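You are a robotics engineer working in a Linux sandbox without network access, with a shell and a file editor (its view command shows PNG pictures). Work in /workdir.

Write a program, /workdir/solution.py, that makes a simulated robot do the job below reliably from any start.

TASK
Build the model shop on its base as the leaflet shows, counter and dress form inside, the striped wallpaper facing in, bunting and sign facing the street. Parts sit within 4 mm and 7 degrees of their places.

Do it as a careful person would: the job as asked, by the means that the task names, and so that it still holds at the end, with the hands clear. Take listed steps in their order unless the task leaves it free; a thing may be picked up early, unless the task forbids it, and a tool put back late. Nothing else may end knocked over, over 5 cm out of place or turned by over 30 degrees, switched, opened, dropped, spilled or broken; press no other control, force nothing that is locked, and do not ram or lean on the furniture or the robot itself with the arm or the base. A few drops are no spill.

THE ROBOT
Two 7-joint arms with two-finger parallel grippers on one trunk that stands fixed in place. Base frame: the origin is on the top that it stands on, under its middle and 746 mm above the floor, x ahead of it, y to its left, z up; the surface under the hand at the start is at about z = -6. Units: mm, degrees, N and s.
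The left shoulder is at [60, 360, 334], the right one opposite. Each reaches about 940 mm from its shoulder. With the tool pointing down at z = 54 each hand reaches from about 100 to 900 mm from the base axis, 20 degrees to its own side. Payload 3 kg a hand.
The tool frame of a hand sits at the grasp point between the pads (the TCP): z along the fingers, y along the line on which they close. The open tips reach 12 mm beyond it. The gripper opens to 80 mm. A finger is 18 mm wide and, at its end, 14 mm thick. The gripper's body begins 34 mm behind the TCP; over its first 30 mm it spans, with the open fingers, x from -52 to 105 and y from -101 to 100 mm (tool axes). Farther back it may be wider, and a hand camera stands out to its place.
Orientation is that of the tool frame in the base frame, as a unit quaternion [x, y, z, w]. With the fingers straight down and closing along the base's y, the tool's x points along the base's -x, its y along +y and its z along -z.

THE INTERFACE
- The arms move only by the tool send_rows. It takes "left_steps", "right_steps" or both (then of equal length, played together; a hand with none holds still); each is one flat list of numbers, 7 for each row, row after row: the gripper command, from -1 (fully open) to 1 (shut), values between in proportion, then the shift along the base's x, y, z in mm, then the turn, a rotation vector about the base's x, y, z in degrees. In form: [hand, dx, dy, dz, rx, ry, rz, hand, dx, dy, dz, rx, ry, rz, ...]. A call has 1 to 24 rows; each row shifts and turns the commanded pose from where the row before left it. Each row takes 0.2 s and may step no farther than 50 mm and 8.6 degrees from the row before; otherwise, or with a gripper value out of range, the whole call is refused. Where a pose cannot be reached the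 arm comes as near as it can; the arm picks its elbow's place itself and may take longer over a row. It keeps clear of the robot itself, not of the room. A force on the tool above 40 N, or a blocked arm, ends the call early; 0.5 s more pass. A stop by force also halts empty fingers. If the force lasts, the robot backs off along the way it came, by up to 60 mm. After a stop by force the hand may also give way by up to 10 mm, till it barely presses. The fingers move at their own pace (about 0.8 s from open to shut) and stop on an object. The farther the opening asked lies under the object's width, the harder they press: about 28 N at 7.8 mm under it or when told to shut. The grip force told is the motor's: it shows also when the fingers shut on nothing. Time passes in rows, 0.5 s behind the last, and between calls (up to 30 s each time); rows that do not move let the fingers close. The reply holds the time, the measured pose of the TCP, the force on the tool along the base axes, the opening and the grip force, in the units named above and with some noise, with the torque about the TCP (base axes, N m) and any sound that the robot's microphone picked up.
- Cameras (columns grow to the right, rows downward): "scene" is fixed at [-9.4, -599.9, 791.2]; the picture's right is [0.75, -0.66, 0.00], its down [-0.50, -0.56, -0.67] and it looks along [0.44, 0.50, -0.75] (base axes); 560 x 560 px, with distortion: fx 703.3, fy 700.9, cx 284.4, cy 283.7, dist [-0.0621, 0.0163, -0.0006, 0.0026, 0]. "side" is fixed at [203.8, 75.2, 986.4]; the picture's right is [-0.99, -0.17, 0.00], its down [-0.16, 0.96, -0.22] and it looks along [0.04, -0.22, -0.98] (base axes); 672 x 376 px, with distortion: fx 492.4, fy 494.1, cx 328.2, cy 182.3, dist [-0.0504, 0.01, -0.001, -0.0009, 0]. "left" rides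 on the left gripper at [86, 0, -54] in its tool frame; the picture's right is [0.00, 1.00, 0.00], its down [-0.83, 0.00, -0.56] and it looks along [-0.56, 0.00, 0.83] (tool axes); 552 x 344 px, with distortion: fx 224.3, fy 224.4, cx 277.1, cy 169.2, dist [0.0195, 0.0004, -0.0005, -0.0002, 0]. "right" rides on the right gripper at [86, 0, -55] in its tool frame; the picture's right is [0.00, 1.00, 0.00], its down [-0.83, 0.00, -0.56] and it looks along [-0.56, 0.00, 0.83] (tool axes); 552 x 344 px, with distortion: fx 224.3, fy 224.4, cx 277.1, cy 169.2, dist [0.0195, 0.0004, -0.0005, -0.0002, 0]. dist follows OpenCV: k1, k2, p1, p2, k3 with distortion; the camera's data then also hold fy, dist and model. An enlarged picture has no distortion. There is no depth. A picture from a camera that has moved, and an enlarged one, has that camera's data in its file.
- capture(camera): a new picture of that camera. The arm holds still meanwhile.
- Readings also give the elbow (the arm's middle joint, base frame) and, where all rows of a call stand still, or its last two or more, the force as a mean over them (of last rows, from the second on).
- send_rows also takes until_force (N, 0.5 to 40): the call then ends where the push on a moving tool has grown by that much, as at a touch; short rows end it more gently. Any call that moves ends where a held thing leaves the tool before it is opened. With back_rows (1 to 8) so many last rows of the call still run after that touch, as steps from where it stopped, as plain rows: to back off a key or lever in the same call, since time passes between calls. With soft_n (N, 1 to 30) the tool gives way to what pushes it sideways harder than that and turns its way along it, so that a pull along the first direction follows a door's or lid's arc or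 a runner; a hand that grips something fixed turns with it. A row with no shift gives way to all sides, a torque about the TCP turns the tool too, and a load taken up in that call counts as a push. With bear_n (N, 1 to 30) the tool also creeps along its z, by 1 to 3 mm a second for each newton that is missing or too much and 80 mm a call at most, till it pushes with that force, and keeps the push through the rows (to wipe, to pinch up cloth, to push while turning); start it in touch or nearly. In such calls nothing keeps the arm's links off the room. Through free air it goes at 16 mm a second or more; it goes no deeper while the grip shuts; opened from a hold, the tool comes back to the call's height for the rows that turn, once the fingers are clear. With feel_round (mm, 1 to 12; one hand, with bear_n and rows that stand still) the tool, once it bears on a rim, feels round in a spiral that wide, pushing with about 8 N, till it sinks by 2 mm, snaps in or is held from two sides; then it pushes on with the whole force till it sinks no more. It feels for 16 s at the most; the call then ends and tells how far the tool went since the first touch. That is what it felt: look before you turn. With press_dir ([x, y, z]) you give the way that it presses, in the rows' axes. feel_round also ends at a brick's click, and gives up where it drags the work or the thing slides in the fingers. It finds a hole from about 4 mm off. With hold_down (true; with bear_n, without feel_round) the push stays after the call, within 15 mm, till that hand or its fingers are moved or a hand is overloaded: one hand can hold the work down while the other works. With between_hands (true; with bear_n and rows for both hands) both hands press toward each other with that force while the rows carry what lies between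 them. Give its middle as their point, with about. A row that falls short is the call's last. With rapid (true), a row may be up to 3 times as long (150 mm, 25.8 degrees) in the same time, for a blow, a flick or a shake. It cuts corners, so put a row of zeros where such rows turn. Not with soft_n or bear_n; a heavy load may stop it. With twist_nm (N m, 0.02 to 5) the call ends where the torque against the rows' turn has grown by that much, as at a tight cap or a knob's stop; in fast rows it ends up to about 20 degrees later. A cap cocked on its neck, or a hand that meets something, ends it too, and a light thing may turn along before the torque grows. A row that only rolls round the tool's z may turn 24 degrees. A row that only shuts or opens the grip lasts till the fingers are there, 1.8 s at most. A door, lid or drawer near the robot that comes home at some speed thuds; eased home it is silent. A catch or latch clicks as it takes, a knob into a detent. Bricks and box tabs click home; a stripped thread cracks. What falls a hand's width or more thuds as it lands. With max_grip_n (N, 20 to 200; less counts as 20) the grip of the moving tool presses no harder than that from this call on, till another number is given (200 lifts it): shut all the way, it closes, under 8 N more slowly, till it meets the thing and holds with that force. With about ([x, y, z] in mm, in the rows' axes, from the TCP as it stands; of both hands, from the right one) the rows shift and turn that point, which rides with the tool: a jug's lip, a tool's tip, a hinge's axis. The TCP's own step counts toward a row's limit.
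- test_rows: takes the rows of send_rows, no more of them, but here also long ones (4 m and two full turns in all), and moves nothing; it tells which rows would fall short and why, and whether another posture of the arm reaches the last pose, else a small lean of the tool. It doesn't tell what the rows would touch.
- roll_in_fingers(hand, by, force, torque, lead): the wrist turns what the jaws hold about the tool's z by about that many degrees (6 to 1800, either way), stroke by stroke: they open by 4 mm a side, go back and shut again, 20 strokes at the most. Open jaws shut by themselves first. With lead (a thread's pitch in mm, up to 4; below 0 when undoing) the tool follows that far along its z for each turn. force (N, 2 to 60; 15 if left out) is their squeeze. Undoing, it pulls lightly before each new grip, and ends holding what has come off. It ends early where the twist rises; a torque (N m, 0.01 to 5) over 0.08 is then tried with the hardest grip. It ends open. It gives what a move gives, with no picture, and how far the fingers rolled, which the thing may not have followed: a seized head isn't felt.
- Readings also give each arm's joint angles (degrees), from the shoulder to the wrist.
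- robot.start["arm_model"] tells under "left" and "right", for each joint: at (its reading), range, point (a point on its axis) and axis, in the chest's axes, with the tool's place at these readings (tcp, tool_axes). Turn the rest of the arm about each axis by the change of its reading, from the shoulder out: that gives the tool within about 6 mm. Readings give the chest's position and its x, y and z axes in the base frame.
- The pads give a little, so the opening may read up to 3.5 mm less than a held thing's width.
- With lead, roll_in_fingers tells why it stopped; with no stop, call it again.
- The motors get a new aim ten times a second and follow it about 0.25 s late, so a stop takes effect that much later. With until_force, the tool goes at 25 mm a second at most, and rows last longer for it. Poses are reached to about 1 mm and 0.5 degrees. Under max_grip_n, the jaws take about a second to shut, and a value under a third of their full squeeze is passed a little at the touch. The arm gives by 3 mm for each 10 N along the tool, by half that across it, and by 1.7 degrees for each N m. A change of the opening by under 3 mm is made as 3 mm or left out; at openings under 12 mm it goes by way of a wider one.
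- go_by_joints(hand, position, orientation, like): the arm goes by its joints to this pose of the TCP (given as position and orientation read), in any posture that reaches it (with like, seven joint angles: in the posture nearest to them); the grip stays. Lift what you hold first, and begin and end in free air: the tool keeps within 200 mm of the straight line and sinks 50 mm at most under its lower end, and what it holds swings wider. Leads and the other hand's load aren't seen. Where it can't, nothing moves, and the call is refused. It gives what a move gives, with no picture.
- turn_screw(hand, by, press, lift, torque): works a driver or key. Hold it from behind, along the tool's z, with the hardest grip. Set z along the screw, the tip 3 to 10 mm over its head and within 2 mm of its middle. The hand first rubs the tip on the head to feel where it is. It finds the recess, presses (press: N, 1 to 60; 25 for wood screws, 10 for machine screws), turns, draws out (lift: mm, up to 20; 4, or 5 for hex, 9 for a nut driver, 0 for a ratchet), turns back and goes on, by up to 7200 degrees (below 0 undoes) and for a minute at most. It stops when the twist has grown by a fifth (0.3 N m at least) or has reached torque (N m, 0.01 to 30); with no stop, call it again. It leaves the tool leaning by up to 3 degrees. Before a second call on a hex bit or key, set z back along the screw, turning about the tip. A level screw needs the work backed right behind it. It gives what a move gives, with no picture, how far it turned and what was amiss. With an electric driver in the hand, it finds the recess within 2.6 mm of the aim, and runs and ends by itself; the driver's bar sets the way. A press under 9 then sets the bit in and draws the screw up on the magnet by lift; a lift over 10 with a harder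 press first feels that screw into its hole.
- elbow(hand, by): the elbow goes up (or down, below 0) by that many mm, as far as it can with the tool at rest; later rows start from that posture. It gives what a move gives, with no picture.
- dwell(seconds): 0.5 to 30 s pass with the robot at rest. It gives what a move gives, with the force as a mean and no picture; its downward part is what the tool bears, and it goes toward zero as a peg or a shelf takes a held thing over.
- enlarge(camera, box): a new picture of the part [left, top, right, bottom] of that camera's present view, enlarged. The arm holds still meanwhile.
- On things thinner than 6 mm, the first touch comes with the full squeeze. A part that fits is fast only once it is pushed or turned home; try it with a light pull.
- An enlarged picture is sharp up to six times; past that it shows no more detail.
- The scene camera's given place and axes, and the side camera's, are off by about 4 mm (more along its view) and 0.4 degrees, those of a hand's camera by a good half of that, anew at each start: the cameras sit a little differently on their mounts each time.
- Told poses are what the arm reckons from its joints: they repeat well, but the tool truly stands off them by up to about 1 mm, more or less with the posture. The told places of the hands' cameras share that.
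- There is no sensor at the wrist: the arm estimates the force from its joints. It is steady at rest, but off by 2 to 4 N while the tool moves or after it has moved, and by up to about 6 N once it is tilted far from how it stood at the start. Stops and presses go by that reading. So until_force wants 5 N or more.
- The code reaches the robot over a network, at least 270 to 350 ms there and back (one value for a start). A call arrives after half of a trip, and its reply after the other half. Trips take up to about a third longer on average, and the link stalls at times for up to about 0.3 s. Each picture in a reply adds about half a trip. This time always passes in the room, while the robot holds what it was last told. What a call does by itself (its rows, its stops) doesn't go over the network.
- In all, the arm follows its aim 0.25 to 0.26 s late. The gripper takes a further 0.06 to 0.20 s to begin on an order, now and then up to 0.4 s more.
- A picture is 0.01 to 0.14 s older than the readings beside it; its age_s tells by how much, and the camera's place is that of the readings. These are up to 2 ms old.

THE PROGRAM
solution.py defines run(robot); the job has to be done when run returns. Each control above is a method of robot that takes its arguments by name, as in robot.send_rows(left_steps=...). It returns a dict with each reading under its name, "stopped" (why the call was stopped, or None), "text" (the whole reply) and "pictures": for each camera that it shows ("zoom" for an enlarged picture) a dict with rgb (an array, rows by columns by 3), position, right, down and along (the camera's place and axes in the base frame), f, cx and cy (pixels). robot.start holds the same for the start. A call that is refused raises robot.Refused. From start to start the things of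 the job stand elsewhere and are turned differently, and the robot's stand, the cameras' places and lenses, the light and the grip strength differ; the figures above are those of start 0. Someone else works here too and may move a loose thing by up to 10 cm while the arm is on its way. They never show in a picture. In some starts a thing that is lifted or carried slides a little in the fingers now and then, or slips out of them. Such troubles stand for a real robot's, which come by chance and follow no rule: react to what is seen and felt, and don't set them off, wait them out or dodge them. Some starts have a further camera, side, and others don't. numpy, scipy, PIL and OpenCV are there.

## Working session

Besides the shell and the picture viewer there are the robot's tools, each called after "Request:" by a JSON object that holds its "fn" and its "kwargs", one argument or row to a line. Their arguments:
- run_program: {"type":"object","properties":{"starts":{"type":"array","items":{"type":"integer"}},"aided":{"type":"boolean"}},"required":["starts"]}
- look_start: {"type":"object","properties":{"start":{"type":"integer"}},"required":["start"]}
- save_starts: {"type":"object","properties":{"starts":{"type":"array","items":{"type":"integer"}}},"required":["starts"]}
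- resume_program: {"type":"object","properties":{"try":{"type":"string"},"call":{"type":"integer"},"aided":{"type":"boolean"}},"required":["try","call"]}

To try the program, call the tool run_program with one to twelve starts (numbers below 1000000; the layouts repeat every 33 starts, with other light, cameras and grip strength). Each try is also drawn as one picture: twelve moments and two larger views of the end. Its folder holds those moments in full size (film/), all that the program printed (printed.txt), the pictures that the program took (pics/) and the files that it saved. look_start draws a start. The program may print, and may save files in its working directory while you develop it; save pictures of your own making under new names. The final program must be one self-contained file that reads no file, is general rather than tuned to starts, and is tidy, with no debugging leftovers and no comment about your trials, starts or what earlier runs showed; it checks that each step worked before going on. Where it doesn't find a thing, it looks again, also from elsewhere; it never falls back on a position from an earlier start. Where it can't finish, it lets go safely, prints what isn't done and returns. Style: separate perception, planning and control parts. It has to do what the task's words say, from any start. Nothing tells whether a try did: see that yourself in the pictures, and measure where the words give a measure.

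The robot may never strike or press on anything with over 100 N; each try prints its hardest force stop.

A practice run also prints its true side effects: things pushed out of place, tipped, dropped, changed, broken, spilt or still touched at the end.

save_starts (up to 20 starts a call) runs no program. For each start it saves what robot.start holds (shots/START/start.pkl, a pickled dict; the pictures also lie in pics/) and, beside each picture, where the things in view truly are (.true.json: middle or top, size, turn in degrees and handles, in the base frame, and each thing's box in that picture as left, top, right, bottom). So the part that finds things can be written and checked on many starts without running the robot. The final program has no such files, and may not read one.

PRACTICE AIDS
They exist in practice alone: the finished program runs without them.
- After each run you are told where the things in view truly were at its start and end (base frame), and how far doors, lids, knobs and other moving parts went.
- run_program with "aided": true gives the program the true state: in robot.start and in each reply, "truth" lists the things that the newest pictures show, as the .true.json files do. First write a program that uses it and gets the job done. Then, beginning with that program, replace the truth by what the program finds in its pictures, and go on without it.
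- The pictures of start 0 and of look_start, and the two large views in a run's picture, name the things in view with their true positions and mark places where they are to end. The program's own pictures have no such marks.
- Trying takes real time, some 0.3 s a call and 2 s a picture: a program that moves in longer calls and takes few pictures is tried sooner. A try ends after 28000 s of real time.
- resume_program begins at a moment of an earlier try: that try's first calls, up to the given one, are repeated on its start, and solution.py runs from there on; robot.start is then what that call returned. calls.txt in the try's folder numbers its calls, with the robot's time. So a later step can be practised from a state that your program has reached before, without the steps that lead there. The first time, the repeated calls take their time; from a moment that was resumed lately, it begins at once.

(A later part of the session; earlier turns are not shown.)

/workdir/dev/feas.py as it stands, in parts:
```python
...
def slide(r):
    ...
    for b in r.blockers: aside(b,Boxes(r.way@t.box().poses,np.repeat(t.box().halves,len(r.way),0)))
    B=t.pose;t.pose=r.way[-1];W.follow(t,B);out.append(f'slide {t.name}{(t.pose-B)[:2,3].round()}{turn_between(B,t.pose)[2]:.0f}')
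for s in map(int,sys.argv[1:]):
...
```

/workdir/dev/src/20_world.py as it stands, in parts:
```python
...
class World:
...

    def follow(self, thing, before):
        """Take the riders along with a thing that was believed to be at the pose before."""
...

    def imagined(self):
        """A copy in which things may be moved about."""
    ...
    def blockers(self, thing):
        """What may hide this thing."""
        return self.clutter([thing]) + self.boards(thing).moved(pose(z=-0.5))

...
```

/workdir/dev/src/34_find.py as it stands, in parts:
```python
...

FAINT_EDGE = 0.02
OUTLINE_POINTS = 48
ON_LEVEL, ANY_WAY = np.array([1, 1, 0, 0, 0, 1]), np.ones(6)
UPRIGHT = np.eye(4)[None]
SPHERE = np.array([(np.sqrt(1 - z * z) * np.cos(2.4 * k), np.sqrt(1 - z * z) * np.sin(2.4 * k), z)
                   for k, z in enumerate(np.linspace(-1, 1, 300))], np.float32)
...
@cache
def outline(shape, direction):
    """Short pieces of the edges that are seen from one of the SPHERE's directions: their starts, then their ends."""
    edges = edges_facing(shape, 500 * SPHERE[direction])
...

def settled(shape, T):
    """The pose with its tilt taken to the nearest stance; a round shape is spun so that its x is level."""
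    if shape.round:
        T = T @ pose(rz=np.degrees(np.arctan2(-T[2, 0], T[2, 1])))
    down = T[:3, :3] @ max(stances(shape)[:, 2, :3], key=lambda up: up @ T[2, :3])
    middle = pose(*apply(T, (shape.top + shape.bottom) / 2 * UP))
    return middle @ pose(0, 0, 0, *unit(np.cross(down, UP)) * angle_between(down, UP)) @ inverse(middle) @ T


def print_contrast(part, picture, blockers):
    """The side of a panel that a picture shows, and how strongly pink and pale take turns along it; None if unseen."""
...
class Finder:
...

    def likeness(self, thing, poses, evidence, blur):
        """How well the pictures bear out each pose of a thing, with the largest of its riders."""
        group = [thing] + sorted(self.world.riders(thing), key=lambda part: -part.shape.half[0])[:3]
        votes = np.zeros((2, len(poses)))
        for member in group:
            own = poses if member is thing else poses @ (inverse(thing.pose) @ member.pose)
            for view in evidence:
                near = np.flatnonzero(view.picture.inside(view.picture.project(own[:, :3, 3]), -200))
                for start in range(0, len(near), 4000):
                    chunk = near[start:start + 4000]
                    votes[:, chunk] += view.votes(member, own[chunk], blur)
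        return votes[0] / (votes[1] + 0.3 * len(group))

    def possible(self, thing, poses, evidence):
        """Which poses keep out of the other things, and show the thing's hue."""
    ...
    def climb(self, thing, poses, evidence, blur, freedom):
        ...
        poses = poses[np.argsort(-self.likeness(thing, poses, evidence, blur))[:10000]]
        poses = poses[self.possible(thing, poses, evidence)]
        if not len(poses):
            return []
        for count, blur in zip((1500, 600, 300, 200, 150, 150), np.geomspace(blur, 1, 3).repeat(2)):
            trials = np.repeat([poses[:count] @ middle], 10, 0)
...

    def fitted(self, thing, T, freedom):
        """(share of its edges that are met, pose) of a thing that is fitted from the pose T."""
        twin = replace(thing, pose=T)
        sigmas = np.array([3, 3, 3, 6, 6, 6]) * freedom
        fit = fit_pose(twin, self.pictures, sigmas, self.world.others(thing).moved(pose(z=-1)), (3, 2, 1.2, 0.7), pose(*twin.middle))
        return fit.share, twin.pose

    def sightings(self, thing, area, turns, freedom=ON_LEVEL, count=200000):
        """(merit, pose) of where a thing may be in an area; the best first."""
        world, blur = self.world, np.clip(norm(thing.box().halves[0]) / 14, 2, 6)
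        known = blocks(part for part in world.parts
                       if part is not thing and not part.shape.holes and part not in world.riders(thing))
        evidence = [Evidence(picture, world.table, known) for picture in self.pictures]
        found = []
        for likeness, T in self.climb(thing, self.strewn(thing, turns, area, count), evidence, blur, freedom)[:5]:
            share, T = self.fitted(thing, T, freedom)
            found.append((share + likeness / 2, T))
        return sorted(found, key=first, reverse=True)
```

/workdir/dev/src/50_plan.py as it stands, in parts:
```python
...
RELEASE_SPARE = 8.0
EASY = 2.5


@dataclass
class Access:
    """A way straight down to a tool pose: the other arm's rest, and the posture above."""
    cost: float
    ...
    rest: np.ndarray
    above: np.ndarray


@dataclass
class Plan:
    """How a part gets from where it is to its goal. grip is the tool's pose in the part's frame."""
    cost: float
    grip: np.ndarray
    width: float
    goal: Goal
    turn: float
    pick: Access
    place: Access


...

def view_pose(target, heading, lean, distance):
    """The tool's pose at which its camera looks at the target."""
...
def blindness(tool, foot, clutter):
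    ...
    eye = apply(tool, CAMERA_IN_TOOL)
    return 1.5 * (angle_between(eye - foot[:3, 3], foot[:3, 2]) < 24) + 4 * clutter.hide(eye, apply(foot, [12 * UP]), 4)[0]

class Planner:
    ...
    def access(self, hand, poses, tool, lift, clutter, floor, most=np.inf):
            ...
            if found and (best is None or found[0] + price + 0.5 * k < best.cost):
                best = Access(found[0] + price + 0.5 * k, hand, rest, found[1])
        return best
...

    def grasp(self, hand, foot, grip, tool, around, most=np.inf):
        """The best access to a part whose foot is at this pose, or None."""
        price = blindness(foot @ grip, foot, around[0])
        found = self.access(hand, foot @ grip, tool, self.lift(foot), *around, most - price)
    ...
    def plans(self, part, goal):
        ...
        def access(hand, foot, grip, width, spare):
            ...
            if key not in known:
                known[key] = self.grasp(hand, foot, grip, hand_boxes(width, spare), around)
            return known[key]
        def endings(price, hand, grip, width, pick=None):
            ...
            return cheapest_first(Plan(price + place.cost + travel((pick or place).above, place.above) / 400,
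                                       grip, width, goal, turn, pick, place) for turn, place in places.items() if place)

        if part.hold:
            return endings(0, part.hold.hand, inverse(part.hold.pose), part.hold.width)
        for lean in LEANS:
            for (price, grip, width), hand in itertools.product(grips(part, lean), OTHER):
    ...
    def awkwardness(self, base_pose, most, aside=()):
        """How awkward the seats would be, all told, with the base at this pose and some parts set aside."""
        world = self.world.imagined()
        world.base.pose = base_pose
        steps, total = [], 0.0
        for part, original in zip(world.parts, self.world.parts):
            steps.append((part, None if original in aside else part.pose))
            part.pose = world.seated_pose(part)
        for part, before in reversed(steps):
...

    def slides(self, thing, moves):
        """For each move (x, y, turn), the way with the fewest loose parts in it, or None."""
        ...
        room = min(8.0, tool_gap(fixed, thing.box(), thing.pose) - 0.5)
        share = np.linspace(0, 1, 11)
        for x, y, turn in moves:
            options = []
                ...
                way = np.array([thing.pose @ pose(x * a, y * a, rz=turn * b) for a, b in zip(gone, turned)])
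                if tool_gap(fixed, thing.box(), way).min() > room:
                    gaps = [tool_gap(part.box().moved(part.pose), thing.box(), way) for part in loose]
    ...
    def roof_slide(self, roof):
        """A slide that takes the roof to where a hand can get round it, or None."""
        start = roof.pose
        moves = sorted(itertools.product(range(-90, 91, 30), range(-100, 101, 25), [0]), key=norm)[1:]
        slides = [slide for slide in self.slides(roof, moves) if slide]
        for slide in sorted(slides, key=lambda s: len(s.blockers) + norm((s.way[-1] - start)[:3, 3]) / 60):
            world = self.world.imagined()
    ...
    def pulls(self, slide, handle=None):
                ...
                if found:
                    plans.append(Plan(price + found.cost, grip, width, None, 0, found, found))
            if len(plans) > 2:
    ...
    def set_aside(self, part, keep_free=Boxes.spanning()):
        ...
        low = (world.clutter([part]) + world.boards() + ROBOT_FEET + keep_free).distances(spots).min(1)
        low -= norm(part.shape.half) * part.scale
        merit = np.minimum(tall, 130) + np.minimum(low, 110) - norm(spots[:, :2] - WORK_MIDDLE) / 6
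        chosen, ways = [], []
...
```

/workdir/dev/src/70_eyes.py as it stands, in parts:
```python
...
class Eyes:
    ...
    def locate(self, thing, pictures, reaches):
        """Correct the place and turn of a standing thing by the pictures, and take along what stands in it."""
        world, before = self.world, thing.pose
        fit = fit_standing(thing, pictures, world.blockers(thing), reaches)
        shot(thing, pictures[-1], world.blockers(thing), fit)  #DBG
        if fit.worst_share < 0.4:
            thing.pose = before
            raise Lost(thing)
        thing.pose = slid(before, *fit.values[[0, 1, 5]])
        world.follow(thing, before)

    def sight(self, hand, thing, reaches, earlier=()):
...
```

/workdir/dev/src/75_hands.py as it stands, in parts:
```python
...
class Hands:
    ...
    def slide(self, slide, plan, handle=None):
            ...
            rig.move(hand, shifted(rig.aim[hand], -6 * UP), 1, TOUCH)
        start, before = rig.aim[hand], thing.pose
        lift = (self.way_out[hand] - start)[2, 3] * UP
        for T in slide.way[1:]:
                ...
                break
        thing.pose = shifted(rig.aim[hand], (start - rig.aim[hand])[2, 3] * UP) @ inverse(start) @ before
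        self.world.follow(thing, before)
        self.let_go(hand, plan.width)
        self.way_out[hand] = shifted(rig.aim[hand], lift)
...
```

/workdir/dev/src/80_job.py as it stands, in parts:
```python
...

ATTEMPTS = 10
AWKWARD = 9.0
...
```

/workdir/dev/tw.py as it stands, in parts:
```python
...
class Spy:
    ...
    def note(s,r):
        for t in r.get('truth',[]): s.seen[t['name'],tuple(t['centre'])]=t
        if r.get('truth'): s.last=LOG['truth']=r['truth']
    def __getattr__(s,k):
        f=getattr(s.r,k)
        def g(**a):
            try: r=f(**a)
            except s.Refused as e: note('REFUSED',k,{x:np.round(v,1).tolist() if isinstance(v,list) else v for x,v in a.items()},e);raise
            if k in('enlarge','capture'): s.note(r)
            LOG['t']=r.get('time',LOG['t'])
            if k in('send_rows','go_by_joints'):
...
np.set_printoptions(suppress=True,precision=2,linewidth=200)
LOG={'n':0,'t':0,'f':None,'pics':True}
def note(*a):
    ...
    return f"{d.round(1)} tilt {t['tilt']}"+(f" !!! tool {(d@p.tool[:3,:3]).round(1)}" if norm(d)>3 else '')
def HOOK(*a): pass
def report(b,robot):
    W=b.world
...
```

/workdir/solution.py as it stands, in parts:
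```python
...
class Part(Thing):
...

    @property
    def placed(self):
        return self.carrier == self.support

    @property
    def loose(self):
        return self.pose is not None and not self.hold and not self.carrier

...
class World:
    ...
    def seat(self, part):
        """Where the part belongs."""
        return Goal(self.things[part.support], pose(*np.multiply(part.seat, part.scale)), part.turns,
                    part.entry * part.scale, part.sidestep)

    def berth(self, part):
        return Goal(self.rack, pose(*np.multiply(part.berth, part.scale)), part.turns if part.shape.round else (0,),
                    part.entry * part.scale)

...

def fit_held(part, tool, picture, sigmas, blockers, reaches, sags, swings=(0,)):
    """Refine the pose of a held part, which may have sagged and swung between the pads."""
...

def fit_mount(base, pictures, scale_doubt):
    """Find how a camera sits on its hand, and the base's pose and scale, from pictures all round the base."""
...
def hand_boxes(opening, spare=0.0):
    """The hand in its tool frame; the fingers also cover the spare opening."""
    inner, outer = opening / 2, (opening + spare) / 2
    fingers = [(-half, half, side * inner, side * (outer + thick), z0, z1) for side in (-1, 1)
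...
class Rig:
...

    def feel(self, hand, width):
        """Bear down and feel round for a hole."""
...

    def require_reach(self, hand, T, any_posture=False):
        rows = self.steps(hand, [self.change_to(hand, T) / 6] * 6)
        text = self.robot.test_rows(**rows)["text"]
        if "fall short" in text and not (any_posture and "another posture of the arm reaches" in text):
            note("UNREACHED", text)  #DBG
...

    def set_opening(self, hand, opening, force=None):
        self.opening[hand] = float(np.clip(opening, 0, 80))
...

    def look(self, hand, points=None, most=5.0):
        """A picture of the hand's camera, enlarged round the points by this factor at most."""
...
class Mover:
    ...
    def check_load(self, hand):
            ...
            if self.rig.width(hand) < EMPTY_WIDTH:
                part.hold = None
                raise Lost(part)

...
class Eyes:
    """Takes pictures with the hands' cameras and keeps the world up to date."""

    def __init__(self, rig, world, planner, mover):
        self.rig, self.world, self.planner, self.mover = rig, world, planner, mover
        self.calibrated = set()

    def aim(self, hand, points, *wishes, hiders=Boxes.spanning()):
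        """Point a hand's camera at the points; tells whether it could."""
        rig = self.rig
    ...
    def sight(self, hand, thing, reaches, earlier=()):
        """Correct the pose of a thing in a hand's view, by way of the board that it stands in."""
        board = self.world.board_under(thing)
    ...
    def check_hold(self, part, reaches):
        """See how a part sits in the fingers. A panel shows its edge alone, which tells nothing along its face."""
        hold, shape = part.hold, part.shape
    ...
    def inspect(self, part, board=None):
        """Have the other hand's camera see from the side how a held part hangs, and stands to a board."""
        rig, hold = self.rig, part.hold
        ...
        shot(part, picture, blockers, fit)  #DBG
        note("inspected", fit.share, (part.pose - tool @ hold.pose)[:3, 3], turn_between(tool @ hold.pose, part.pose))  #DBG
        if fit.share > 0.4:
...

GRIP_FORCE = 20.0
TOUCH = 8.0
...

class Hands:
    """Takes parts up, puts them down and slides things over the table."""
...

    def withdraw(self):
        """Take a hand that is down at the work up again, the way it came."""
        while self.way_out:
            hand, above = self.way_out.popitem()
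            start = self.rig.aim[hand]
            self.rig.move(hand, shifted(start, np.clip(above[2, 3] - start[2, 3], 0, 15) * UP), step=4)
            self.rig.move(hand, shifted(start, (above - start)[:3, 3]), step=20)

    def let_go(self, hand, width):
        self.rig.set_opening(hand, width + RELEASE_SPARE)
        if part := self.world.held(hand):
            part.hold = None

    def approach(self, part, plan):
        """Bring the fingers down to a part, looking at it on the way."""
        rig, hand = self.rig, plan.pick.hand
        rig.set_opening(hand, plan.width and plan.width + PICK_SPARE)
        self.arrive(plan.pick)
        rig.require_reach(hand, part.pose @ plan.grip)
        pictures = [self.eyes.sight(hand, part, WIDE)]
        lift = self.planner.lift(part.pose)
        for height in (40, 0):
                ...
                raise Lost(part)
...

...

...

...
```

View /workdir/tmp/m.png

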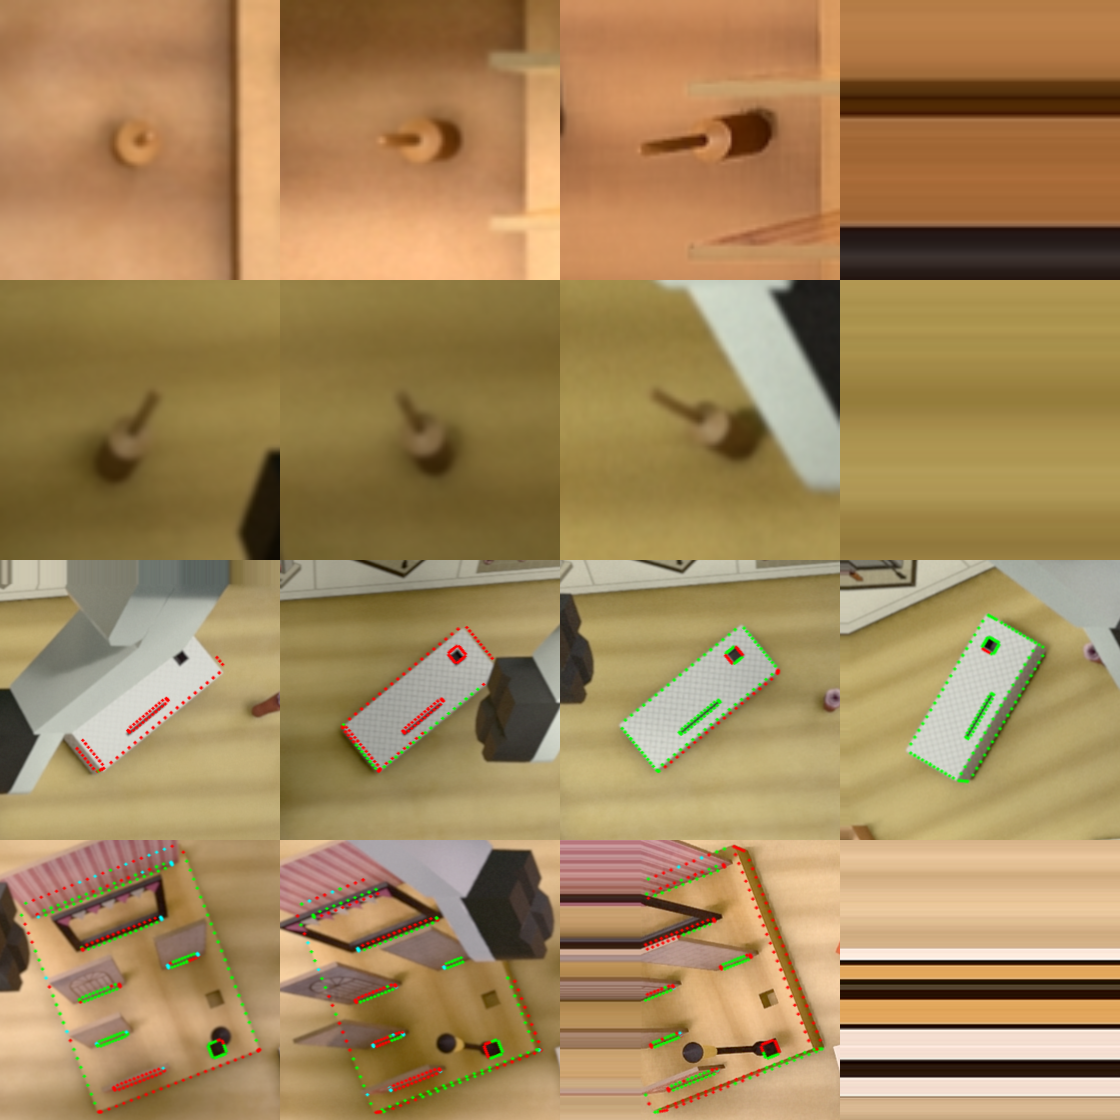

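```bash
cd /workdir && python3 - <<'E'
import sys;sys.path.insert(0,'dev')
from ed import *
sub('34','''        twin = replace(thing, pose=T)
        sigmas = np.array([3, 3, 3, 6, 6, 6]) * freedom
        fit = fit_pose(twin, self.pictures, sigmas, self.world.others(thing).moved(pose(z=-1)), (3, 2, 1.2, 0.7), pose(*twin.middle))
''','''        world = self.world.imagined()
        twin = world.things[thing.name]
        world.move(twin, T)
        fit = fit_pose(twin, self.pictures, freedom * (3, 3, 3, 6, 6, 6), world.blockers(twin), (3, 2, 1.2, 1.2),
                       pose(*twin.middle))
''','FAINT_EDGE = 0.02','FAINT_EDGE = 0.01','freedom)[:5]','freedom)[:8]')
between('20','    def follow(','    def imagined','''    def move(self, thing, T):
        """Give a thing a new pose, and take its riders along."""
        for part in self.riders(thing):
            part.pose = T @ inverse(thing.pose) @ part.pose
        thing.pose = T

''')
sub('70','''        world, before = self.world, thing.pose
        fit = fit_standing(thing, pictures, world.blockers(thing), reaches)
        shot(thing, pictures[-1], world.blockers(thing), fit)  #DBG
        if fit.worst_share < 0.4:
            thing.pose = before
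            raise Lost(thing)
        thing.pose = slid(before, *fit.values[[0, 1, 5]])
        world.follow(thing, before)
''','''        world, twin = self.world, copy.copy(thing)
        fit = fit_standing(twin, pictures, world.blockers(thing), reaches)
        shot(twin, pictures[-1], world.blockers(thing), fit)  #DBG
        if fit.worst_share < 0.4:
            raise Lost(thing)
        world.move(thing, slid(thing.pose, *fit.values[[0, 1, 5]]))
''')
sub('75','''        start, before = rig.aim[hand], thing.pose
''','''        start = rig.aim[hand]
''','''        thing.pose = shifted(rig.aim[hand], (start - rig.aim[hand])[2, 3] * UP) @ inverse(start) @ before
        self.world.follow(thing, before)
''','''        self.world.move(thing, shifted(rig.aim[hand], (start - rig.aim[hand])[2, 3] * UP) @ inverse(start) @ thing.pose)
''')
sub('feas.py','t.pose=r.way[-1];W.follow(t,B)','W.move(t,r.way[-1])')
sub('20','''        return self.clutter([thing]) + self.boards(thing).moved(pose(z=-0.5))''','''        return blocks(part for part in self.parts if part is not thing) + self.boards(thing).moved(pose(z=-0.5))''')
E
sed -i 's/W.rack.pose=res\[0\]\[1\];W.follow(W.rack,np.eye(4))/W.move(W.rack,res[0][1])/; s/ {time.time()-t0:.0f}s//' tmp/a.py; cp tmp/a.py dev/t_find.py
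(python3 tmp/a.py 0 > tmp/o0 2>&1 & python3 tmp/a.py 1 > tmp/o1 2>&1; wait); cat tmp/o0 tmp/o1; python3 - <<'E'
exec(open('/workdir/dev/sv.py').read())
for r in RUNS:
    W,T=true_world(r);print(r[-2:],[len(glob.glob(f'{r}/c_{h}*')) for h in OTHER],CAL[r][0]['left'],CAL[r][0]['right'],(CAL[r][1]-W.base.pose)[:3,3])
E
```

```text
t1 base 1.09/.43 rack .91/.46 roof 1.05/.70 count 1.08/.52 dress 1.05/.53 chimn .96/.49 left  1.01/.53 middl 1.01/.56 stand .79/.59
34 base 1.10/.41 rack .87/.50 roof .98/.66 count .99/.36 dress .95/.50 chimn .88/.64 left  .98/.50 middl .93/.55 stand .67/.52
37 base .67/.36 rack .79/.37 roof .91/.62 count .95/.54 dress .78/.47 chimn 1.03/.63 left  .86/.59 middl .85/.58 stand .73/.51
40 base .86/.43 rack .80/.43 roof 1.12/.71 count 1.00/.53 dress .96/.41 chimn .91/.64 left  .94/.49 middl .85/.53 stand .76/.50
43 base 1.01/.45 rack .86/.49 roof .89/.65 count 1.10/.58 dress .77/.48 chimn 1.01/.55 left  .93/.63 middl .89/.63 stand .67/.58
52 base 1.16/.56 rack .81/.44 roof .96/.58 count .87/.43 dress .81/.49 chimn .89/.57 left  .79/.49 middl .74/.53 stand .71/.53
59 base .92/.36 rack .92/.47 roof 1.04/.64 count 1.00/.52 dress 1.03/.39 chimn 1.07/.61 left  .93/.58 middl .85/.58 stand .82/.47
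63 base .87/.40 rack .75/.61 roof 1.07/.68 count .92/.40 dress .96/.40 chimn .87/.55 left  .80/.53 middl .76/.55 stand .67/.40
t5 base 1.04/.46 rack .87/.41 roof 1.08/.60 count .93/.59 dress .93/.44 chimn .82/.63 left  .83/.58 middl .76/.58 stand .76/.49
36 base .79/.38 rack .88/.41 roof 1.04/.69 count 1.02/.52 dress 1.10/.35 chimn .95/.60 left  .98/.59 middl .88/.57 stand .72/.50
39 base 1.11/.56 rack .90/.57 roof 1.00/.72 count 1.03/.51 dress 1.02/.44 chimn 1.05/.49 left  .92/.53 middl .91/.53 stand .83/.69
42 base .95/.46 rack .81/.52 roof .76/.58 count 1.08/.53 dress .98/.40 chimn 1.01/.66 left  .91/.54 middl .94/.52 stand .70/.45
49 base 1.13/.53 rack .65/.41 roof .56/.53 count .85/.64 dress .73/.43 chimn .82/.45 left  .75/.43 middl .68/.44 stand .65/.50
55 base 1.17/.56 rack .92/.57 roof .77/.74 count 1.00/.41 dress 1.01/.45 chimn 1.02/.75 left  .97/.54 middl .84/.53 stand .80/.47
61 base .96/.38 rack .86/.49 roof 1.17/.70 count 1.04/.51 dress 1.06/.56 chimn .95/.57 left  .99/.52 middl .97/.51 stand .85/.61
64 base 1.16/.37 rack .93/.44 roof 1.08/.67 count 1.02/.59 dress 1.08/.37 chimn .97/.67 left  .96/.52 middl .96/.50 stand .76/.54
t1 [5, 6] [ 0.52 -0.05 -0.62  0.16 -0.12 -0.04] [-1.18  1.21  1.82 -0.    0.04  0.04] [-0.01  0.2  -0.92]
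t5 [5, 6] [-1.23 -0.77 -2.08  0.12  0.08  0.21] [ 0.1   0.16 -1.49  0.24  0.03 -0.35] [-0.17  0.45 -0.51]
34 [5, 6] [-1.01 -0.98 -0.12 -0.1  -0.19  0.15] [-2.06  1.14 -0.    0.12  0.07 -0.11] [-0.17  0.52  0.28]
36 [6, 6] [-2.13  0.47  0.13  0.17  0.    0.15] [-1.37  0.75  3.59  0.11  0.22  0.16] [-0.42 -0.13 -0.26]
37 [6, 6] [-1.1  -2.37 -1.51 -0.17 -0.08 -0.06] [-1.08  0.02  0.32  0.28 -0.12  0.27] [-0.31 -0.55 -0.03]
39 [6, 6] [-1.73 -0.66  1.14  0.07 -0.08  0.01] [-0.99  3.22  0.61  0.09 -0.08  0.14] [-0.48  0.09  0.46]
40 [6, 6] [-0.34  0.11 -0.13  0.26  0.16  0.04] [ 1.5   0.43  0.56  0.09  0.18 -0.01] [-0.58  0.01 -0.43]
42 [6, 6] [ 0.04 -1.99 -2.39  0.2  -0.15 -0.05] [ 0.03  1.14  0.66 -0.08  0.11 -0.08] [-0.09  0.13 -0.61]
43 [6, 6] [-0.79 -0.94 -0.19  0.05 -0.02  0.17] [-2.57  0.58 -1.13  0.2  -0.16  0.01] [0.55 0.4  1.01]
49 [4, 6] [-0.75 -2.15 -4.41  0.1  -0.17  0.14] [-0.22 -0.71  0.19  0.13  0.02  0.04] [-2.14  0.39 -1.72]
52 [4, 6] [-1.29 -0.77  1.96  0.23  0.04 -0.03] [-0.18  2.3   1.8   0.05  0.06  0.15] [0.18 0.84 1.93]
55 [6, 6] [ 0.68 -0.3   2.04  0.14 -0.18  0.07] [ 1.32 -1.63  1.88  0.17  0.1   0.11] [0.36 0.67 0.15]
59 [6, 6] [-0.56 -0.67  0.17  0.01 -0.07 -0.01] [ 0.15  1.07  2.63 -0.06  0.06  0.17] [-0.23  0.73 -0.07]
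61 [4, 6] [-1.02 -1.19 -2.17  0.07  0.02  0.02] [-3.12  0.15 -1.67  0.1   0.37  0.07] [-0.2  -0.21 -0.35]
63 [6, 6] [-1.49  1.05 -0.83  0.14 -0.14  0.19] [ 0.13  1.2  -0.99 -0.04  0.23  0.2 ] [-0.05  0.28  0.18]
64 [6, 6] [-1.12 -1.26 -2.12 -0.03  0.02 -0.09] [-0.84 -0.49  5.1   0.09 -0.28 -0.11] [ 0.37  0.76 -0.33]
```

```bash
cd /workdir && cat > dev/e_two.py <<'E'
def run(robot):
    robot=Spy(robot);rig=Rig(robot);W=World();P=Planner(W);M=Mover(rig,W);W.backdrop=backdrop([(520,-1500,1500)])
    for h in OTHER: M.rise(h,380)
    C=np.array([380,0,280.])
    for name,A,B in (('V90',tool_frame(-90,45),tool_frame(90,45)),('V90x',tool_frame(-90,45),tool_frame(90,45)@pose(rz=90)),('V90up',tool_frame(90,-45),tool_frame(-90,-45)),('V150',tool_frame(90,-75),tool_frame(-90,-75)@pose(rz=-90))):
        try:
            M.park('right');M.park('left')
            for h in OTHER: rig.set_opening(h,14 if h=='left' else 32)
            A=shifted(A,C);B=shifted(B,C)
            qa=M.space('left').best_posture([A],rig.joints('left'));M.go('left',qa[1])
            qb=M.space('right').best_posture([B@pose(z=-170)],rig.joints('right'));M.go('right',qb[1])
        except Exception as e: print(name,'fail',e);continue
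        for d in (120,90,70,55,45,38,32,28,25):
            T=B@pose(z=-d);ga=hand_boxes(14).moved(A);gap=tool_gap(ga,hand_boxes(32),T)
            if gap<1.5: print(name,'end at',d);break
            rig.move('right',T,10);e=norm((rig.pose('right')-T)[:3,3])
            print(name,d,f'gap {gap:.0f} body {tool_gap(ga[8:],hand_boxes(32),T):.0f} err {e:.1f}',[l[:150] for l in rig.reply['text'].split('\n') if 'reach' in l or 'clear' in l][:1],rig.reply['stopped'] or '')
            if e>5: break
        rig.move('right',B@pose(z=-170),20)
E
python3 dev/mk.py dev/tw.py dev/e_two.py && python3 dev/names.py
```

```text
(no output)
```

Request:
{"fn": "run_program", "kwargs": {
  "starts": [1],
  "aided": true
}}

```text
start 1: the program ran to its end; ended at 122 s after 65 calls; force stops 0; side effects: none; picture: runs/025_start1/film.png
truly, at the start (base frame, mm): shop base middle [267.0, -363.0, 3.0], turned -80.0 degrees; shop counter middle [275.0, -586.0, 11.0], turned -174.0 degrees; dress form stand middle [530.0, -143.0, 17.0], turned 101.0 degrees; dress form middle [58.0, -593.0, 12.0], turned 22.0 degrees; long shop wall middle [325.0, -159.0, 39.0], turned -109.0 degrees; short shop wall middle [218.0, -78.0, 39.0], turned -109.0 degrees; short shop wall middle [231.0, -172.0, 39.0], turned -109.0 degrees; gate panel middle [256.0, -96.0, 39.0], turned -109.0 degrees; window panel middle [285.0, -146.0, 39.0], turned -109.0 degrees; shop roof middle [444.0, -457.0, 5.0], turned -106.0 degrees; shop sign middle [175.0, -74.0, 17.0], turned -109.0 degrees; chimney middle [62.0, -540.0, 12.0], turned 158.0 degrees; rose pot middle [242.0, -524.0, 11.0], turned -89.0 degrees; rose pot middle [185.0, -532.0, 11.0], turned -172.0 degrees; street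 lamp middle [151.0, -145.0, 42.0], turned -109.0 degrees; pearl stud middle [459.0, 69.0, 6.0], turned 87.0 degrees
truly, at the end (base frame, mm): shop base middle [267.0, -363.0, 3.0], turned -80.0 degrees; shop counter middle [275.0, -586.0, 11.0], turned -174.0 degrees; dress form stand middle [530.0, -143.0, 17.0], turned 101.0 degrees; dress form middle [58.0, -593.0, 12.0], turned 22.0 degrees; long shop wall middle [325.0, -159.0, 39.0], turned -109.0 degrees; short shop wall middle [218.0, -78.0, 39.0], turned -109.0 degrees; short shop wall middle [231.0, -172.0, 39.0], turned -109.0 degrees; gate panel middle [256.0, -96.0, 39.0], turned -109.0 degrees; window panel middle [285.0, -146.0, 39.0], turned -109.0 degrees; shop roof middle [444.0, -457.0, 5.0], turned -106.0 degrees; shop sign middle [175.0, -74.0, 17.0], turned -109.0 degrees; chimney middle [62.0, -540.0, 12.0], turned 158.0 degrees; rose pot middle [242.0, -524.0, 11.0], turned -89.0 degrees; rose pot middle [185.0, -532.0, 11.0], turned -172.0 degrees; street lamp middle [151.0, -145.0, 42.0], turned -109.0 degrees; large petal cup middle [380.0, 79.0, 3.0], turned 104.0 degrees
V90 120 gap 44 body 44 err 0.9 [] 
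V90 90 gap 42 body 42 err 0.4 [] 
V90 70 gap 37 body 37 err 0.7 [] 
V90 55 gap 32 body 34 err 0.6 [] 
V90 45 gap 22 body 27 err 1.0 [] 
V90 38 gap 15 body 25 err 0.6 [] 
V90 32 gap 9 body 25 err 0.2 [] 
V90 28 gap 5 body 22 err 0.5 [] 
V90 25 gap 2 body 19 err 0.6 [] 
V90x 120 gap 44 body 44 err 0.5 [] 
V90x 90 gap 29 body 29 err 0.2 [] 
V90x 70 gap 16 body 16 err 0.2 [] 
V90x 55 gap 13 body 13 err 0.1 [] 
V90x 45 gap 9 body 9 err 0.4 [] 
V90x 38 gap 6 body 6 err 0.4 [] 
V90x 32 gap 3 body 3 err 0.8 [] 
V90x 28 gap 3 body 3 err 0.5 [] 
V90x 25 gap 2 body 3 err 0.1 [] 
V90up 120 gap 38 body 38 err 0.4 [] 
V90up 90 gap 36 body 36 err 0.9 [] 
V90up 70 gap 21 body 21 err 0.9 [] 
V90up 55 gap 8 body 8 err 0.3 [] 
V90up 45 gap 3 body 3 err 0.7 [] 
V90up end at 38
V150 120 gap 48 body 84 err 0.6 [] 
V150 90 gap 45 body 55 err 0.5 [] 
V150 70 gap 41 body 46 err 0.4 [] 
V150 55 gap 29 body 40 err 0.2 [] 
V150 45 gap 21 body 44 err 0.7 [] 
V150 38 gap 18 body 41 err 0.6 [] 
V150 32 gap 13 body 39 err 0.9 [] 
V150 28 gap 9 body 35 err 0.2 [] 
V150 25 gap 7 body 32 err 0.7 []
```

```bash
cd /workdir && cat > dev/e_two.py <<'E'
def run(robot):
    robot=Spy(robot);rig=Rig(robot);W=World();P=Planner(W);M=Mover(rig,W);W.backdrop=backdrop([(620,-1500,1500)])
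    for h in OTHER: M.rise(h,380)
    for h,C,A in (('left',(380,-150,190),tool_frame(-60,0)),('right',(330,-150,190),tool_frame(100,22)),('right',(400,-330,190),tool_frame(0,0))):
        M.park(OTHER[h]);A=shifted(A,C);M.go(h,M.space(h).best_posture([A],rig.joints(h))[1])
        def e(T):
            Q=rig.pose(h);return np.r_[(Q-T)[:3,3],turn_between(T,Q)]
        T=shifted(A,-30*UP);rig.move(h,T,2.5);print(h,'arrive',e(T))
        rig.reply=robot.dwell(seconds=2);print(' dwell',e(T));off=np.zeros(3)
        for k in range(3):
            off-=e(T)[:3];rig.move(h,shifted(T,off),2);print(' corr',e(T))
        for k in range(2):
            T=shifted(T,-3*UP);rig.move(h,shifted(T,off),1.2);print(' down',e(T))
        for d in ((1,0),(0,1),(-1,0)):
            U=shifted(T,(*d,0));rig.move(h,shifted(U,off+5*UP),2.5);a=e(shifted(U,5*UP))[:3];rig.move(h,shifted(U,off),1.2);print(' poke',d,a,e(U))
E
python3 dev/mk.py dev/tw.py dev/e_two.py
```

```text
(no output)
```

Request:
{"fn": "run_program", "kwargs": {
  "starts": [1],
  "aided": true
}}

```text
start 1: the program ran to its end; ended at 87 s after 48 calls; force stops 0; side effects: none; picture: runs/026_start1/film.png
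truly, at the start (base frame, mm): shop base middle [267.0, -363.0, 3.0], turned -80.0 degrees; shop counter middle [275.0, -586.0, 11.0], turned -174.0 degrees; dress form stand middle [530.0, -143.0, 17.0], turned 101.0 degrees; dress form middle [58.0, -593.0, 12.0], turned 22.0 degrees; long shop wall middle [325.0, -159.0, 39.0], turned -109.0 degrees; short shop wall middle [218.0, -78.0, 39.0], turned -109.0 degrees; short shop wall middle [231.0, -172.0, 39.0], turned -109.0 degrees; gate panel middle [256.0, -96.0, 39.0], turned -109.0 degrees; window panel middle [285.0, -146.0, 39.0], turned -109.0 degrees; shop roof middle [444.0, -457.0, 5.0], turned -106.0 degrees; shop sign middle [175.0, -74.0, 17.0], turned -109.0 degrees; chimney middle [62.0, -540.0, 12.0], turned 158.0 degrees; rose pot middle [242.0, -524.0, 11.0], turned -89.0 degrees; rose pot middle [185.0, -532.0, 11.0], turned -172.0 degrees; street lamp middle [151.0, -145.0, 42.0], turned -109.0 degrees; pearl stud middle [459.0, 69.0, 6.0], turned 87.0 degrees
truly, at the end (base frame, mm): shop base middle [267.0, -363.0, 3.0], turned -80.0 degrees; shop counter middle [275.0, -586.0, 11.0], turned -174.0 degrees; dress form stand middle [530.0, -143.0, 17.0], turned 101.0 degrees; dress form middle [58.0, -593.0, 12.0], turned 22.0 degrees; long shop wall middle [325.0, -159.0, 39.0], turned -109.0 degrees; short shop wall middle [218.0, -78.0, 39.0], turned -109.0 degrees; short shop wall middle [231.0, -172.0, 39.0], turned -109.0 degrees; gate panel middle [256.0, -96.0, 39.0], turned -109.0 degrees; window panel middle [285.0, -146.0, 39.0], turned -109.0 degrees; shop roof middle [444.0, -457.0, 5.0], turned -106.0 degrees; shop sign middle [175.0, -74.0, 17.0], turned -109.0 degrees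; chimney middle [62.0, -540.0, 12.0], turned 158.0 degrees; rose pot middle [242.0, -524.0, 11.0], turned -89.0 degrees; rose pot middle [185.0, -532.0, 11.0], turned -172.0 degrees; street lamp middle [151.0, -145.0, 42.0], turned -109.0 degrees; shop leaflet middle [613.0, -439.0, 120.0], turned -91.0 degrees
left arrive [-0.4  -0.1  -0.1  -0.11 -0.2   0.16]
 dwell [-0.4  -0.1   0.   -0.11 -0.2   0.16]
 corr [ 0.7   0.4   0.1  -0.11 -0.2   0.16]
 corr [-0.6  -0.1   0.1  -0.02 -0.26  0.16]
 corr [-0.5  -0.1   0.1  -0.11 -0.2   0.16]
 down [ 0.1  -0.3   0.1  -0.02 -0.26  0.25]
 down [ 0.4   0.1  -0.2  -0.02 -0.26  0.16]
 poke (1, 0) [-0.2  0.1  0. ] [ 0.5   0.3  -0.2  -0.06 -0.1   0.16]
 poke (0, 1) [ 0.6 -0.5 -0.1] [ 0.7  -0.5   0.3  -0.11 -0.2   0.16]
 poke (-1, 0) [ 0.  -0.4  0.4] [ 1.    0.1   0.   -0.06 -0.1   0.25]
right arrive [ 0.2  -0.2   0.2  -0.14 -0.05 -0.01]
 dwell [ 0.2  -0.2   0.3  -0.14 -0.05 -0.01]
 corr [ 0.2  -0.2   0.3  -0.14 -0.05 -0.01]
 corr [-0.4   0.5  -0.8  -0.14 -0.05 -0.01]
 corr [ 0.1  -0.1   0.3  -0.14 -0.05 -0.01]
 down [ 0.1  -0.4  -0.1  -0.14 -0.05 -0.01]
 down [ 0.2  -0.2   0.2  -0.14 -0.05 -0.01]
 poke (1, 0) [0.1 0.1 0.4] [ 0.2   0.    0.4  -0.14 -0.05 -0.01]
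 poke (0, 1) [-0.2 -0.4  0.8] [-0.1  -0.3   0.7  -0.14 -0.05 -0.01]
 poke (-1, 0) [0.  0.  0.6] [ 0.3  -0.1   1.1  -0.14 -0.05 -0.01]
right arrive [-0.2   0.3  -0.4   0.11 -0.23  0.  ]
 dwell [-0.2   0.3  -0.3   0.11 -0.23  0.  ]
 corr [ 0.4  -0.9  -0.3   0.11 -0.23  0.  ]
 corr [-0.2   0.3   0.8   0.11 -0.23  0.  ]
 corr [-0.2   0.4  -0.4   0.11 -0.23  0.  ]
 down [-0.2   0.5  -0.4   0.11 -0.23  0.  ]
 down [ 0.1   0.3  -0.3   0.11 -0.23  0.  ]
 poke (1, 0) [-0.2 -0.3 -0.4] [ 0.1   0.1   0.1   0.11 -0.23  0.  ]
 poke (0, 1) [ 0.4  0.  -0.2] [ 0.3  -0.1  -0.2   0.11 -0.23  0.  ]
 poke (-1, 0) [0.  0.6 0. ] [-0.1   0.8   0.5   0.11 -0.23  0.  ]
```

```bash
cd /workdir && python3 - <<'E'
import sys;sys.path.insert(0,'dev')
from ed import *
# ---- rig
between('60','    def look(',None,'''    def look(self, hand, points=None, least=1.0, most=5.0):
        """A picture of the hand's camera round the points, enlarged by a factor between least and most."""
        lens = self.lens[hand]
        low, high = np.zeros(2), lens.size
        if points is not None:
            pixels = lens.pixels(apply(inverse(self.pose(hand) @ self.camera_in_tool[hand]), points))
            low, high = np.clip([pixels.min(0) - 5, pixels.max(0) + 5], 0, lens.size)
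        half = lens.size / 2 * np.clip(((high - low) / lens.size).max(), 1 / most, 1 / least)
        middles = itertools.product(*([(a + b) / 2] if b - a < 2.2 * h else [a + h, b - h]
                                      for a, b, h in zip(low, high, half)))
        tiles = [self.enlarge(hand, (*(middle - half), *(middle + half)))
                 for middle in np.clip(list(middles), half, lens.size - half)]
        return stitched(tiles) if len(tiles) > 1 else tiles[0]

''')
between('60','    def feel(','    def require_reach','')
# ---- fits
sub('32','''    @property
    def worst_share''','''    @property
    def support(self):
        """How many more points are met than missed."""
        return sum((2 * met - 1).sum() for met in self.met)

    @property
    def worst_share''')
between('32','def fit_held','def fit_mount','''def fit_held(part, tool, picture, sigmas, blockers, reaches, sags=(0,), swings=(0,)):
    """Refine the pose of a held part, which may have sagged and swung between the pads."""
    pads = tool @ pose(z=PAD_MIDDLE, ry=np.degrees(np.arctan2(tool[2, 0], tool[2, 2])))
    start, found = inverse(pads) @ part.pose, []
    deepest = min(tool_gap(blockers, part.box(), part.pose), 0) - 2
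    for sag, swing in itertools.product(sags, swings):
        part.pose = pads @ pose(z=-sag, ry=swing) @ start
        fit = fit_pose(part, [picture], np.maximum(sigmas, (0, 0, 1.5 * bool(sag), 0, 0, 0)), blockers, reaches, pads)
        if not found or tool_gap(blockers, part.box(), part.pose) > deepest:
            found.append((fit.support - 12 * bool(found), fit, part.pose))
    _, fit, part.pose = max(found, key=first)
    if fit is not found[0][1]: note("SAG", found[0][0], fit.support)  #DBG
    return fit


''')
# ---- finder
between('34','    def likeness(','    def possible','''    def likeness(self, thing, poses, evidence, blur):
        """How well the pictures bear out each pose of a thing, with the largest of its riders."""
        riders = sorted(self.world.riders(thing), key=lambda part: -part.shape.half[0])[:3]
        votes = np.zeros((2, len(poses)))
        for member in [thing, *riders]:
            own = poses if member is thing else poses @ self.world.offset(member, thing)
            for view in evidence:
                near = np.flatnonzero(view.picture.inside(view.picture.project(own[:, :3, 3]), -300))
                for start in range(0, len(near), 4000):
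                    chunk = near[start:start + 4000]
                    votes[:, chunk] += view.votes(member, own[chunk], blur)
        return votes[0] / (votes[1] + 0.3 * (1 + len(riders)))

''')
between('34','    def fitted(',None,'''    def fitted(self, thing, T, freedom):
        """(share of its edges that are met, pose) of a thing that is fitted from the pose T."""
        world = self.world.imagined()
        twin = world.things[thing.name]
        world.move(twin, T)
        blockers, middle = world.blockers(twin), pose(*twin.middle)
        fit = fit_pose(twin, self.pictures, freedom * (3, 3, 3, 6, 6, 6), blockers, (3, 2, 1.2, 1.2), middle)
        fit.met = [met for picture in self.pictures
                   for met in fit_pose(copy.copy(twin), [picture], ARM_ERROR, blockers, (1.5, 0.7), middle).met]
        return fit.share, twin.pose

    def sightings(self, thing, poses, freedom=ANY_WAY):
        """(merit, pose) of where a thing may be, starting from the poses; the best first."""
        world, blur = self.world, np.clip(norm(thing.box().halves[0]) / 14, 2, 6)
        known = blocks(part for part in world.parts
                       if part is not thing and not part.shape.holes and part not in world.riders(thing))
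        evidence = [Evidence(picture, world.table, known) for picture in self.pictures]
        found = []
        for likeness, T in self.climb(thing, poses, evidence, blur, freedom)[:8] if evidence else ():
            share, T = self.fitted(thing, T, freedom)
            found.append((share + likeness / 2, T))
        return best_first(found)

    def upright(self, thing, area):
        return self.sightings(thing, self.strewn(thing, stances(thing.shape)[:1], area, 150000), ON_LEVEL)

    def anyhow(self, thing, area, count=250000):
        """Sightings of a thing that may stand, lie, lean or stick in one of its holes."""
        if not isinstance(thing, Part):
            return self.upright(thing, area)
        turns = np.tile(np.eye(4), (20000, 1, 1))
        turns[:, :3, :3] = Rotation.random(len(turns), self.random).as_matrix()
        seeds = [self.strewn(thing, stances(thing.shape), area, count), self.strewn(thing, turns, area, count),
                 np.array([goal.pose(goal.turns[0]) for goal in self.world.sockets(thing)]).reshape(-1, 4, 4)]
        return best_first(sighting for poses, freedom in zip(seeds, (ON_LEVEL, ANY_WAY, ANY_WAY / 2))
                          for sighting in self.sightings(thing, poses, freedom))

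    def facing(self, part, T):
        """The pose of a panel, turned round if the pictures show its print on the other side."""
        twin, vote = replace(part, pose=T), 0.0
        for picture in self.pictures:
            if seen := print_contrast(twin, picture, self.world.blockers(part)):
                note("  face", part.name, *seen)  #DBG
                vote += seen[0] * np.log(seen[1] / PRINT_CONTRAST)
        return T @ pose(rz=180) if vote * part.printed < 0 else T

''')
sub('34','''UPRIGHT = np.eye(4)[None]
''','''ARM_ERROR = (0.5, 0.5, 0.5, 0, 0, 0)
PRINT_CONTRAST = 0.04
''','''@cache
def outline''','''def best_first(sightings):
    return sorted(sightings, key=first, reverse=True)


@cache
def outline''','''        poses = poses[self.possible(thing, poses, evidence)]
        if not len(poses):
            return []
''','''        if not len(poses) or not len(poses := poses[self.possible(thing, poses, evidence)]):
            return []
''')
between('34','def settled','def print_contrast','''def settled(shape, T):
    """The pose, taken to a stance if it is near one; a round shape is spun so that its x is level."""
    down = T[:3, :3] @ max(stances(shape)[:, 2, :3], key=lambda up: up @ T[2, :3])
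    middle, tilt = pose(*apply(T, (shape.top + shape.bottom) / 2 * UP)), angle_between(down, UP)
    if np.radians(tilt) * max(shape.top, *shape.half) < 3:
        T = middle @ pose(0, 0, 0, *unit(np.cross(down, UP)) * tilt) @ inverse(middle) @ T
    return T @ pose(rz=np.degrees(np.arctan2(-T[2, 0], T[2, 1])) * shape.round)


''')
# ---- world
sub('20','''        for part in self.riders(thing):
            part.pose = T @ inverse(thing.pose) @ part.pose
        thing.pose = T
''','''        for part in self.riders(thing):
            part.pose = T @ self.offset(part, thing)
        thing.pose = T

    def lodge(self, part, T):
        """Note that a part was seen at this pose: in one of its sockets, or loose."""
        part.carrier = None
        for goal in self.sockets(part):
            home = min(map(goal.pose, goal.turns), key=lambda home: norm(turn_between(home, T)))
            if norm((home - T)[:3, 3]) < 3 and norm(turn_between(home, T)[:3 - part.shape.round]) < 6:
                part.carrier, T = goal.support.name, home
        self.move(part, T)
''','''    def move(self''','''    def offset(self, rider, thing):
        """A rider's pose in the frame of the thing; until the rack is found, its riders are as they were packed."""
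        return self.berth(rider).place if thing.pose is None else inverse(thing.pose) @ rider.pose

    def move(self''',
'part.turns if part.shape.round else (0,),\n                    part.entry * part.scale)','''
                    part.turns if part.shape.round else (0, 180), part.entry * part.scale)

    def sockets(self, part):
        goals = [self.seat(part)] + ([self.berth(part)] if part.berth else [])
        return [goal for goal in goals if goal.support.pose is not None]''','part.scale)), \n','part.scale)),\n')
# ---- planner
sub('50','''    """A way straight down to a tool pose: the other arm's rest, and the posture above."""''','''    """A straight way to a tool pose: the other arm's posture, the own one above, and the shift back up to it."""''',
'''    above: np.ndarray
''','''    above: np.ndarray
    lift: np.ndarray
''','hand, rest, found[1])','hand, rest, found[1], lift)',
'''    """How a part gets from where it is to its goal. grip is the tool's pose in the part's frame."""
    cost: float
    grip: np.ndarray
    width: float
    goal: Goal
    turn: float
    pick: Access
    place: Access
''','''    """How a part is taken, and perhaps how it gets to a goal. grip is the tool's pose in the part's frame."""
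    cost: float
    grip: np.ndarray
    width: float
    pick: Access
    place: Access = None
    goal: Goal = None
    turn: float = 0.0
''','grip, width, goal, turn, pick, place) for','grip, width, pick, place, goal, turn) for','grip, width, None, 0, found, found)','grip, width, found)',
'apply(foot, [12 * UP])','apply(foot, [16 * UP])',
'''    def grasp(self, hand, foot, grip, tool, around, most=np.inf):
        """The best access to a part whose foot is at this pose, or None."""
        price = blindness(foot @ grip, foot, around[0])''','''    def grasp(self, hand, part, foot, grip, tool, around, most=np.inf):
        """The best access to a part whose foot is at this pose, or None."""
        price = 0 if part.shape.flat else blindness(foot @ grip, foot, around[0])''',
'self.grasp(hand, foot','self.grasp(hand, part, foot',
'''        if part.hold:
            return endings(0, part.hold.hand, inverse(part.hold.pose), part.hold.width)
        for lean in LEANS:''','''        if hold := part.hold:
            from_above = hold.pose[2, 2] < -0.5 and abs(hold.pose[1, 2]) < 0.2
            return endings(0, hold.hand, inverse(hold.pose), hold.width) if from_above else []
        for lean in LEANS if part.tilt < 3 else ():''',
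'''def view_pose(''','''def pinches(part):
    """(middle, closing axis, width) of the places, in nominal measures, at which a fallen part may be pinched."""
    shape, (length, _), (x_axis, y_axis, z_axis) = part.shape, part.shape.half, np.eye(3)
    heights = np.arange(0, shape.top, 0.5)
    widths = 2 * np.array([np.interp(heights, shape.profile[:, 2], halves) for halves in shape.profile.T[:2]])
    for z in (TAB + 5, shape.top / 2, shape.top - 5) if shape.flat else (-2, 3, shape.top / 2):
        along, across = widths[:, np.abs(heights - z) < 9].max(1)
        yield z * UP, x_axis, along
        for x in (0, length / 2, -length / 2, length - 5, 5 - length) if length > 15 else (0,):
            yield np.array([x, 0, z]), y_axis, across
    if shape.flat:
        yield shape.top / 2 * UP, z_axis, shape.top
        for x in (-length - 3, length + 3):
            yield np.array([x, 0, (shape.top + TAB) / 2]), z_axis, shape.top - TAB


def fallen_grips(part, floor):
    """(price, tool pose in the part's frame, width) of the ways to take a part as it lies."""
    up, found = part.pose[2, :3], []
    for (middle, axis, width), side, lean in itertools.product(pinches(part), (1, -1), range(-45, 46, 15)):
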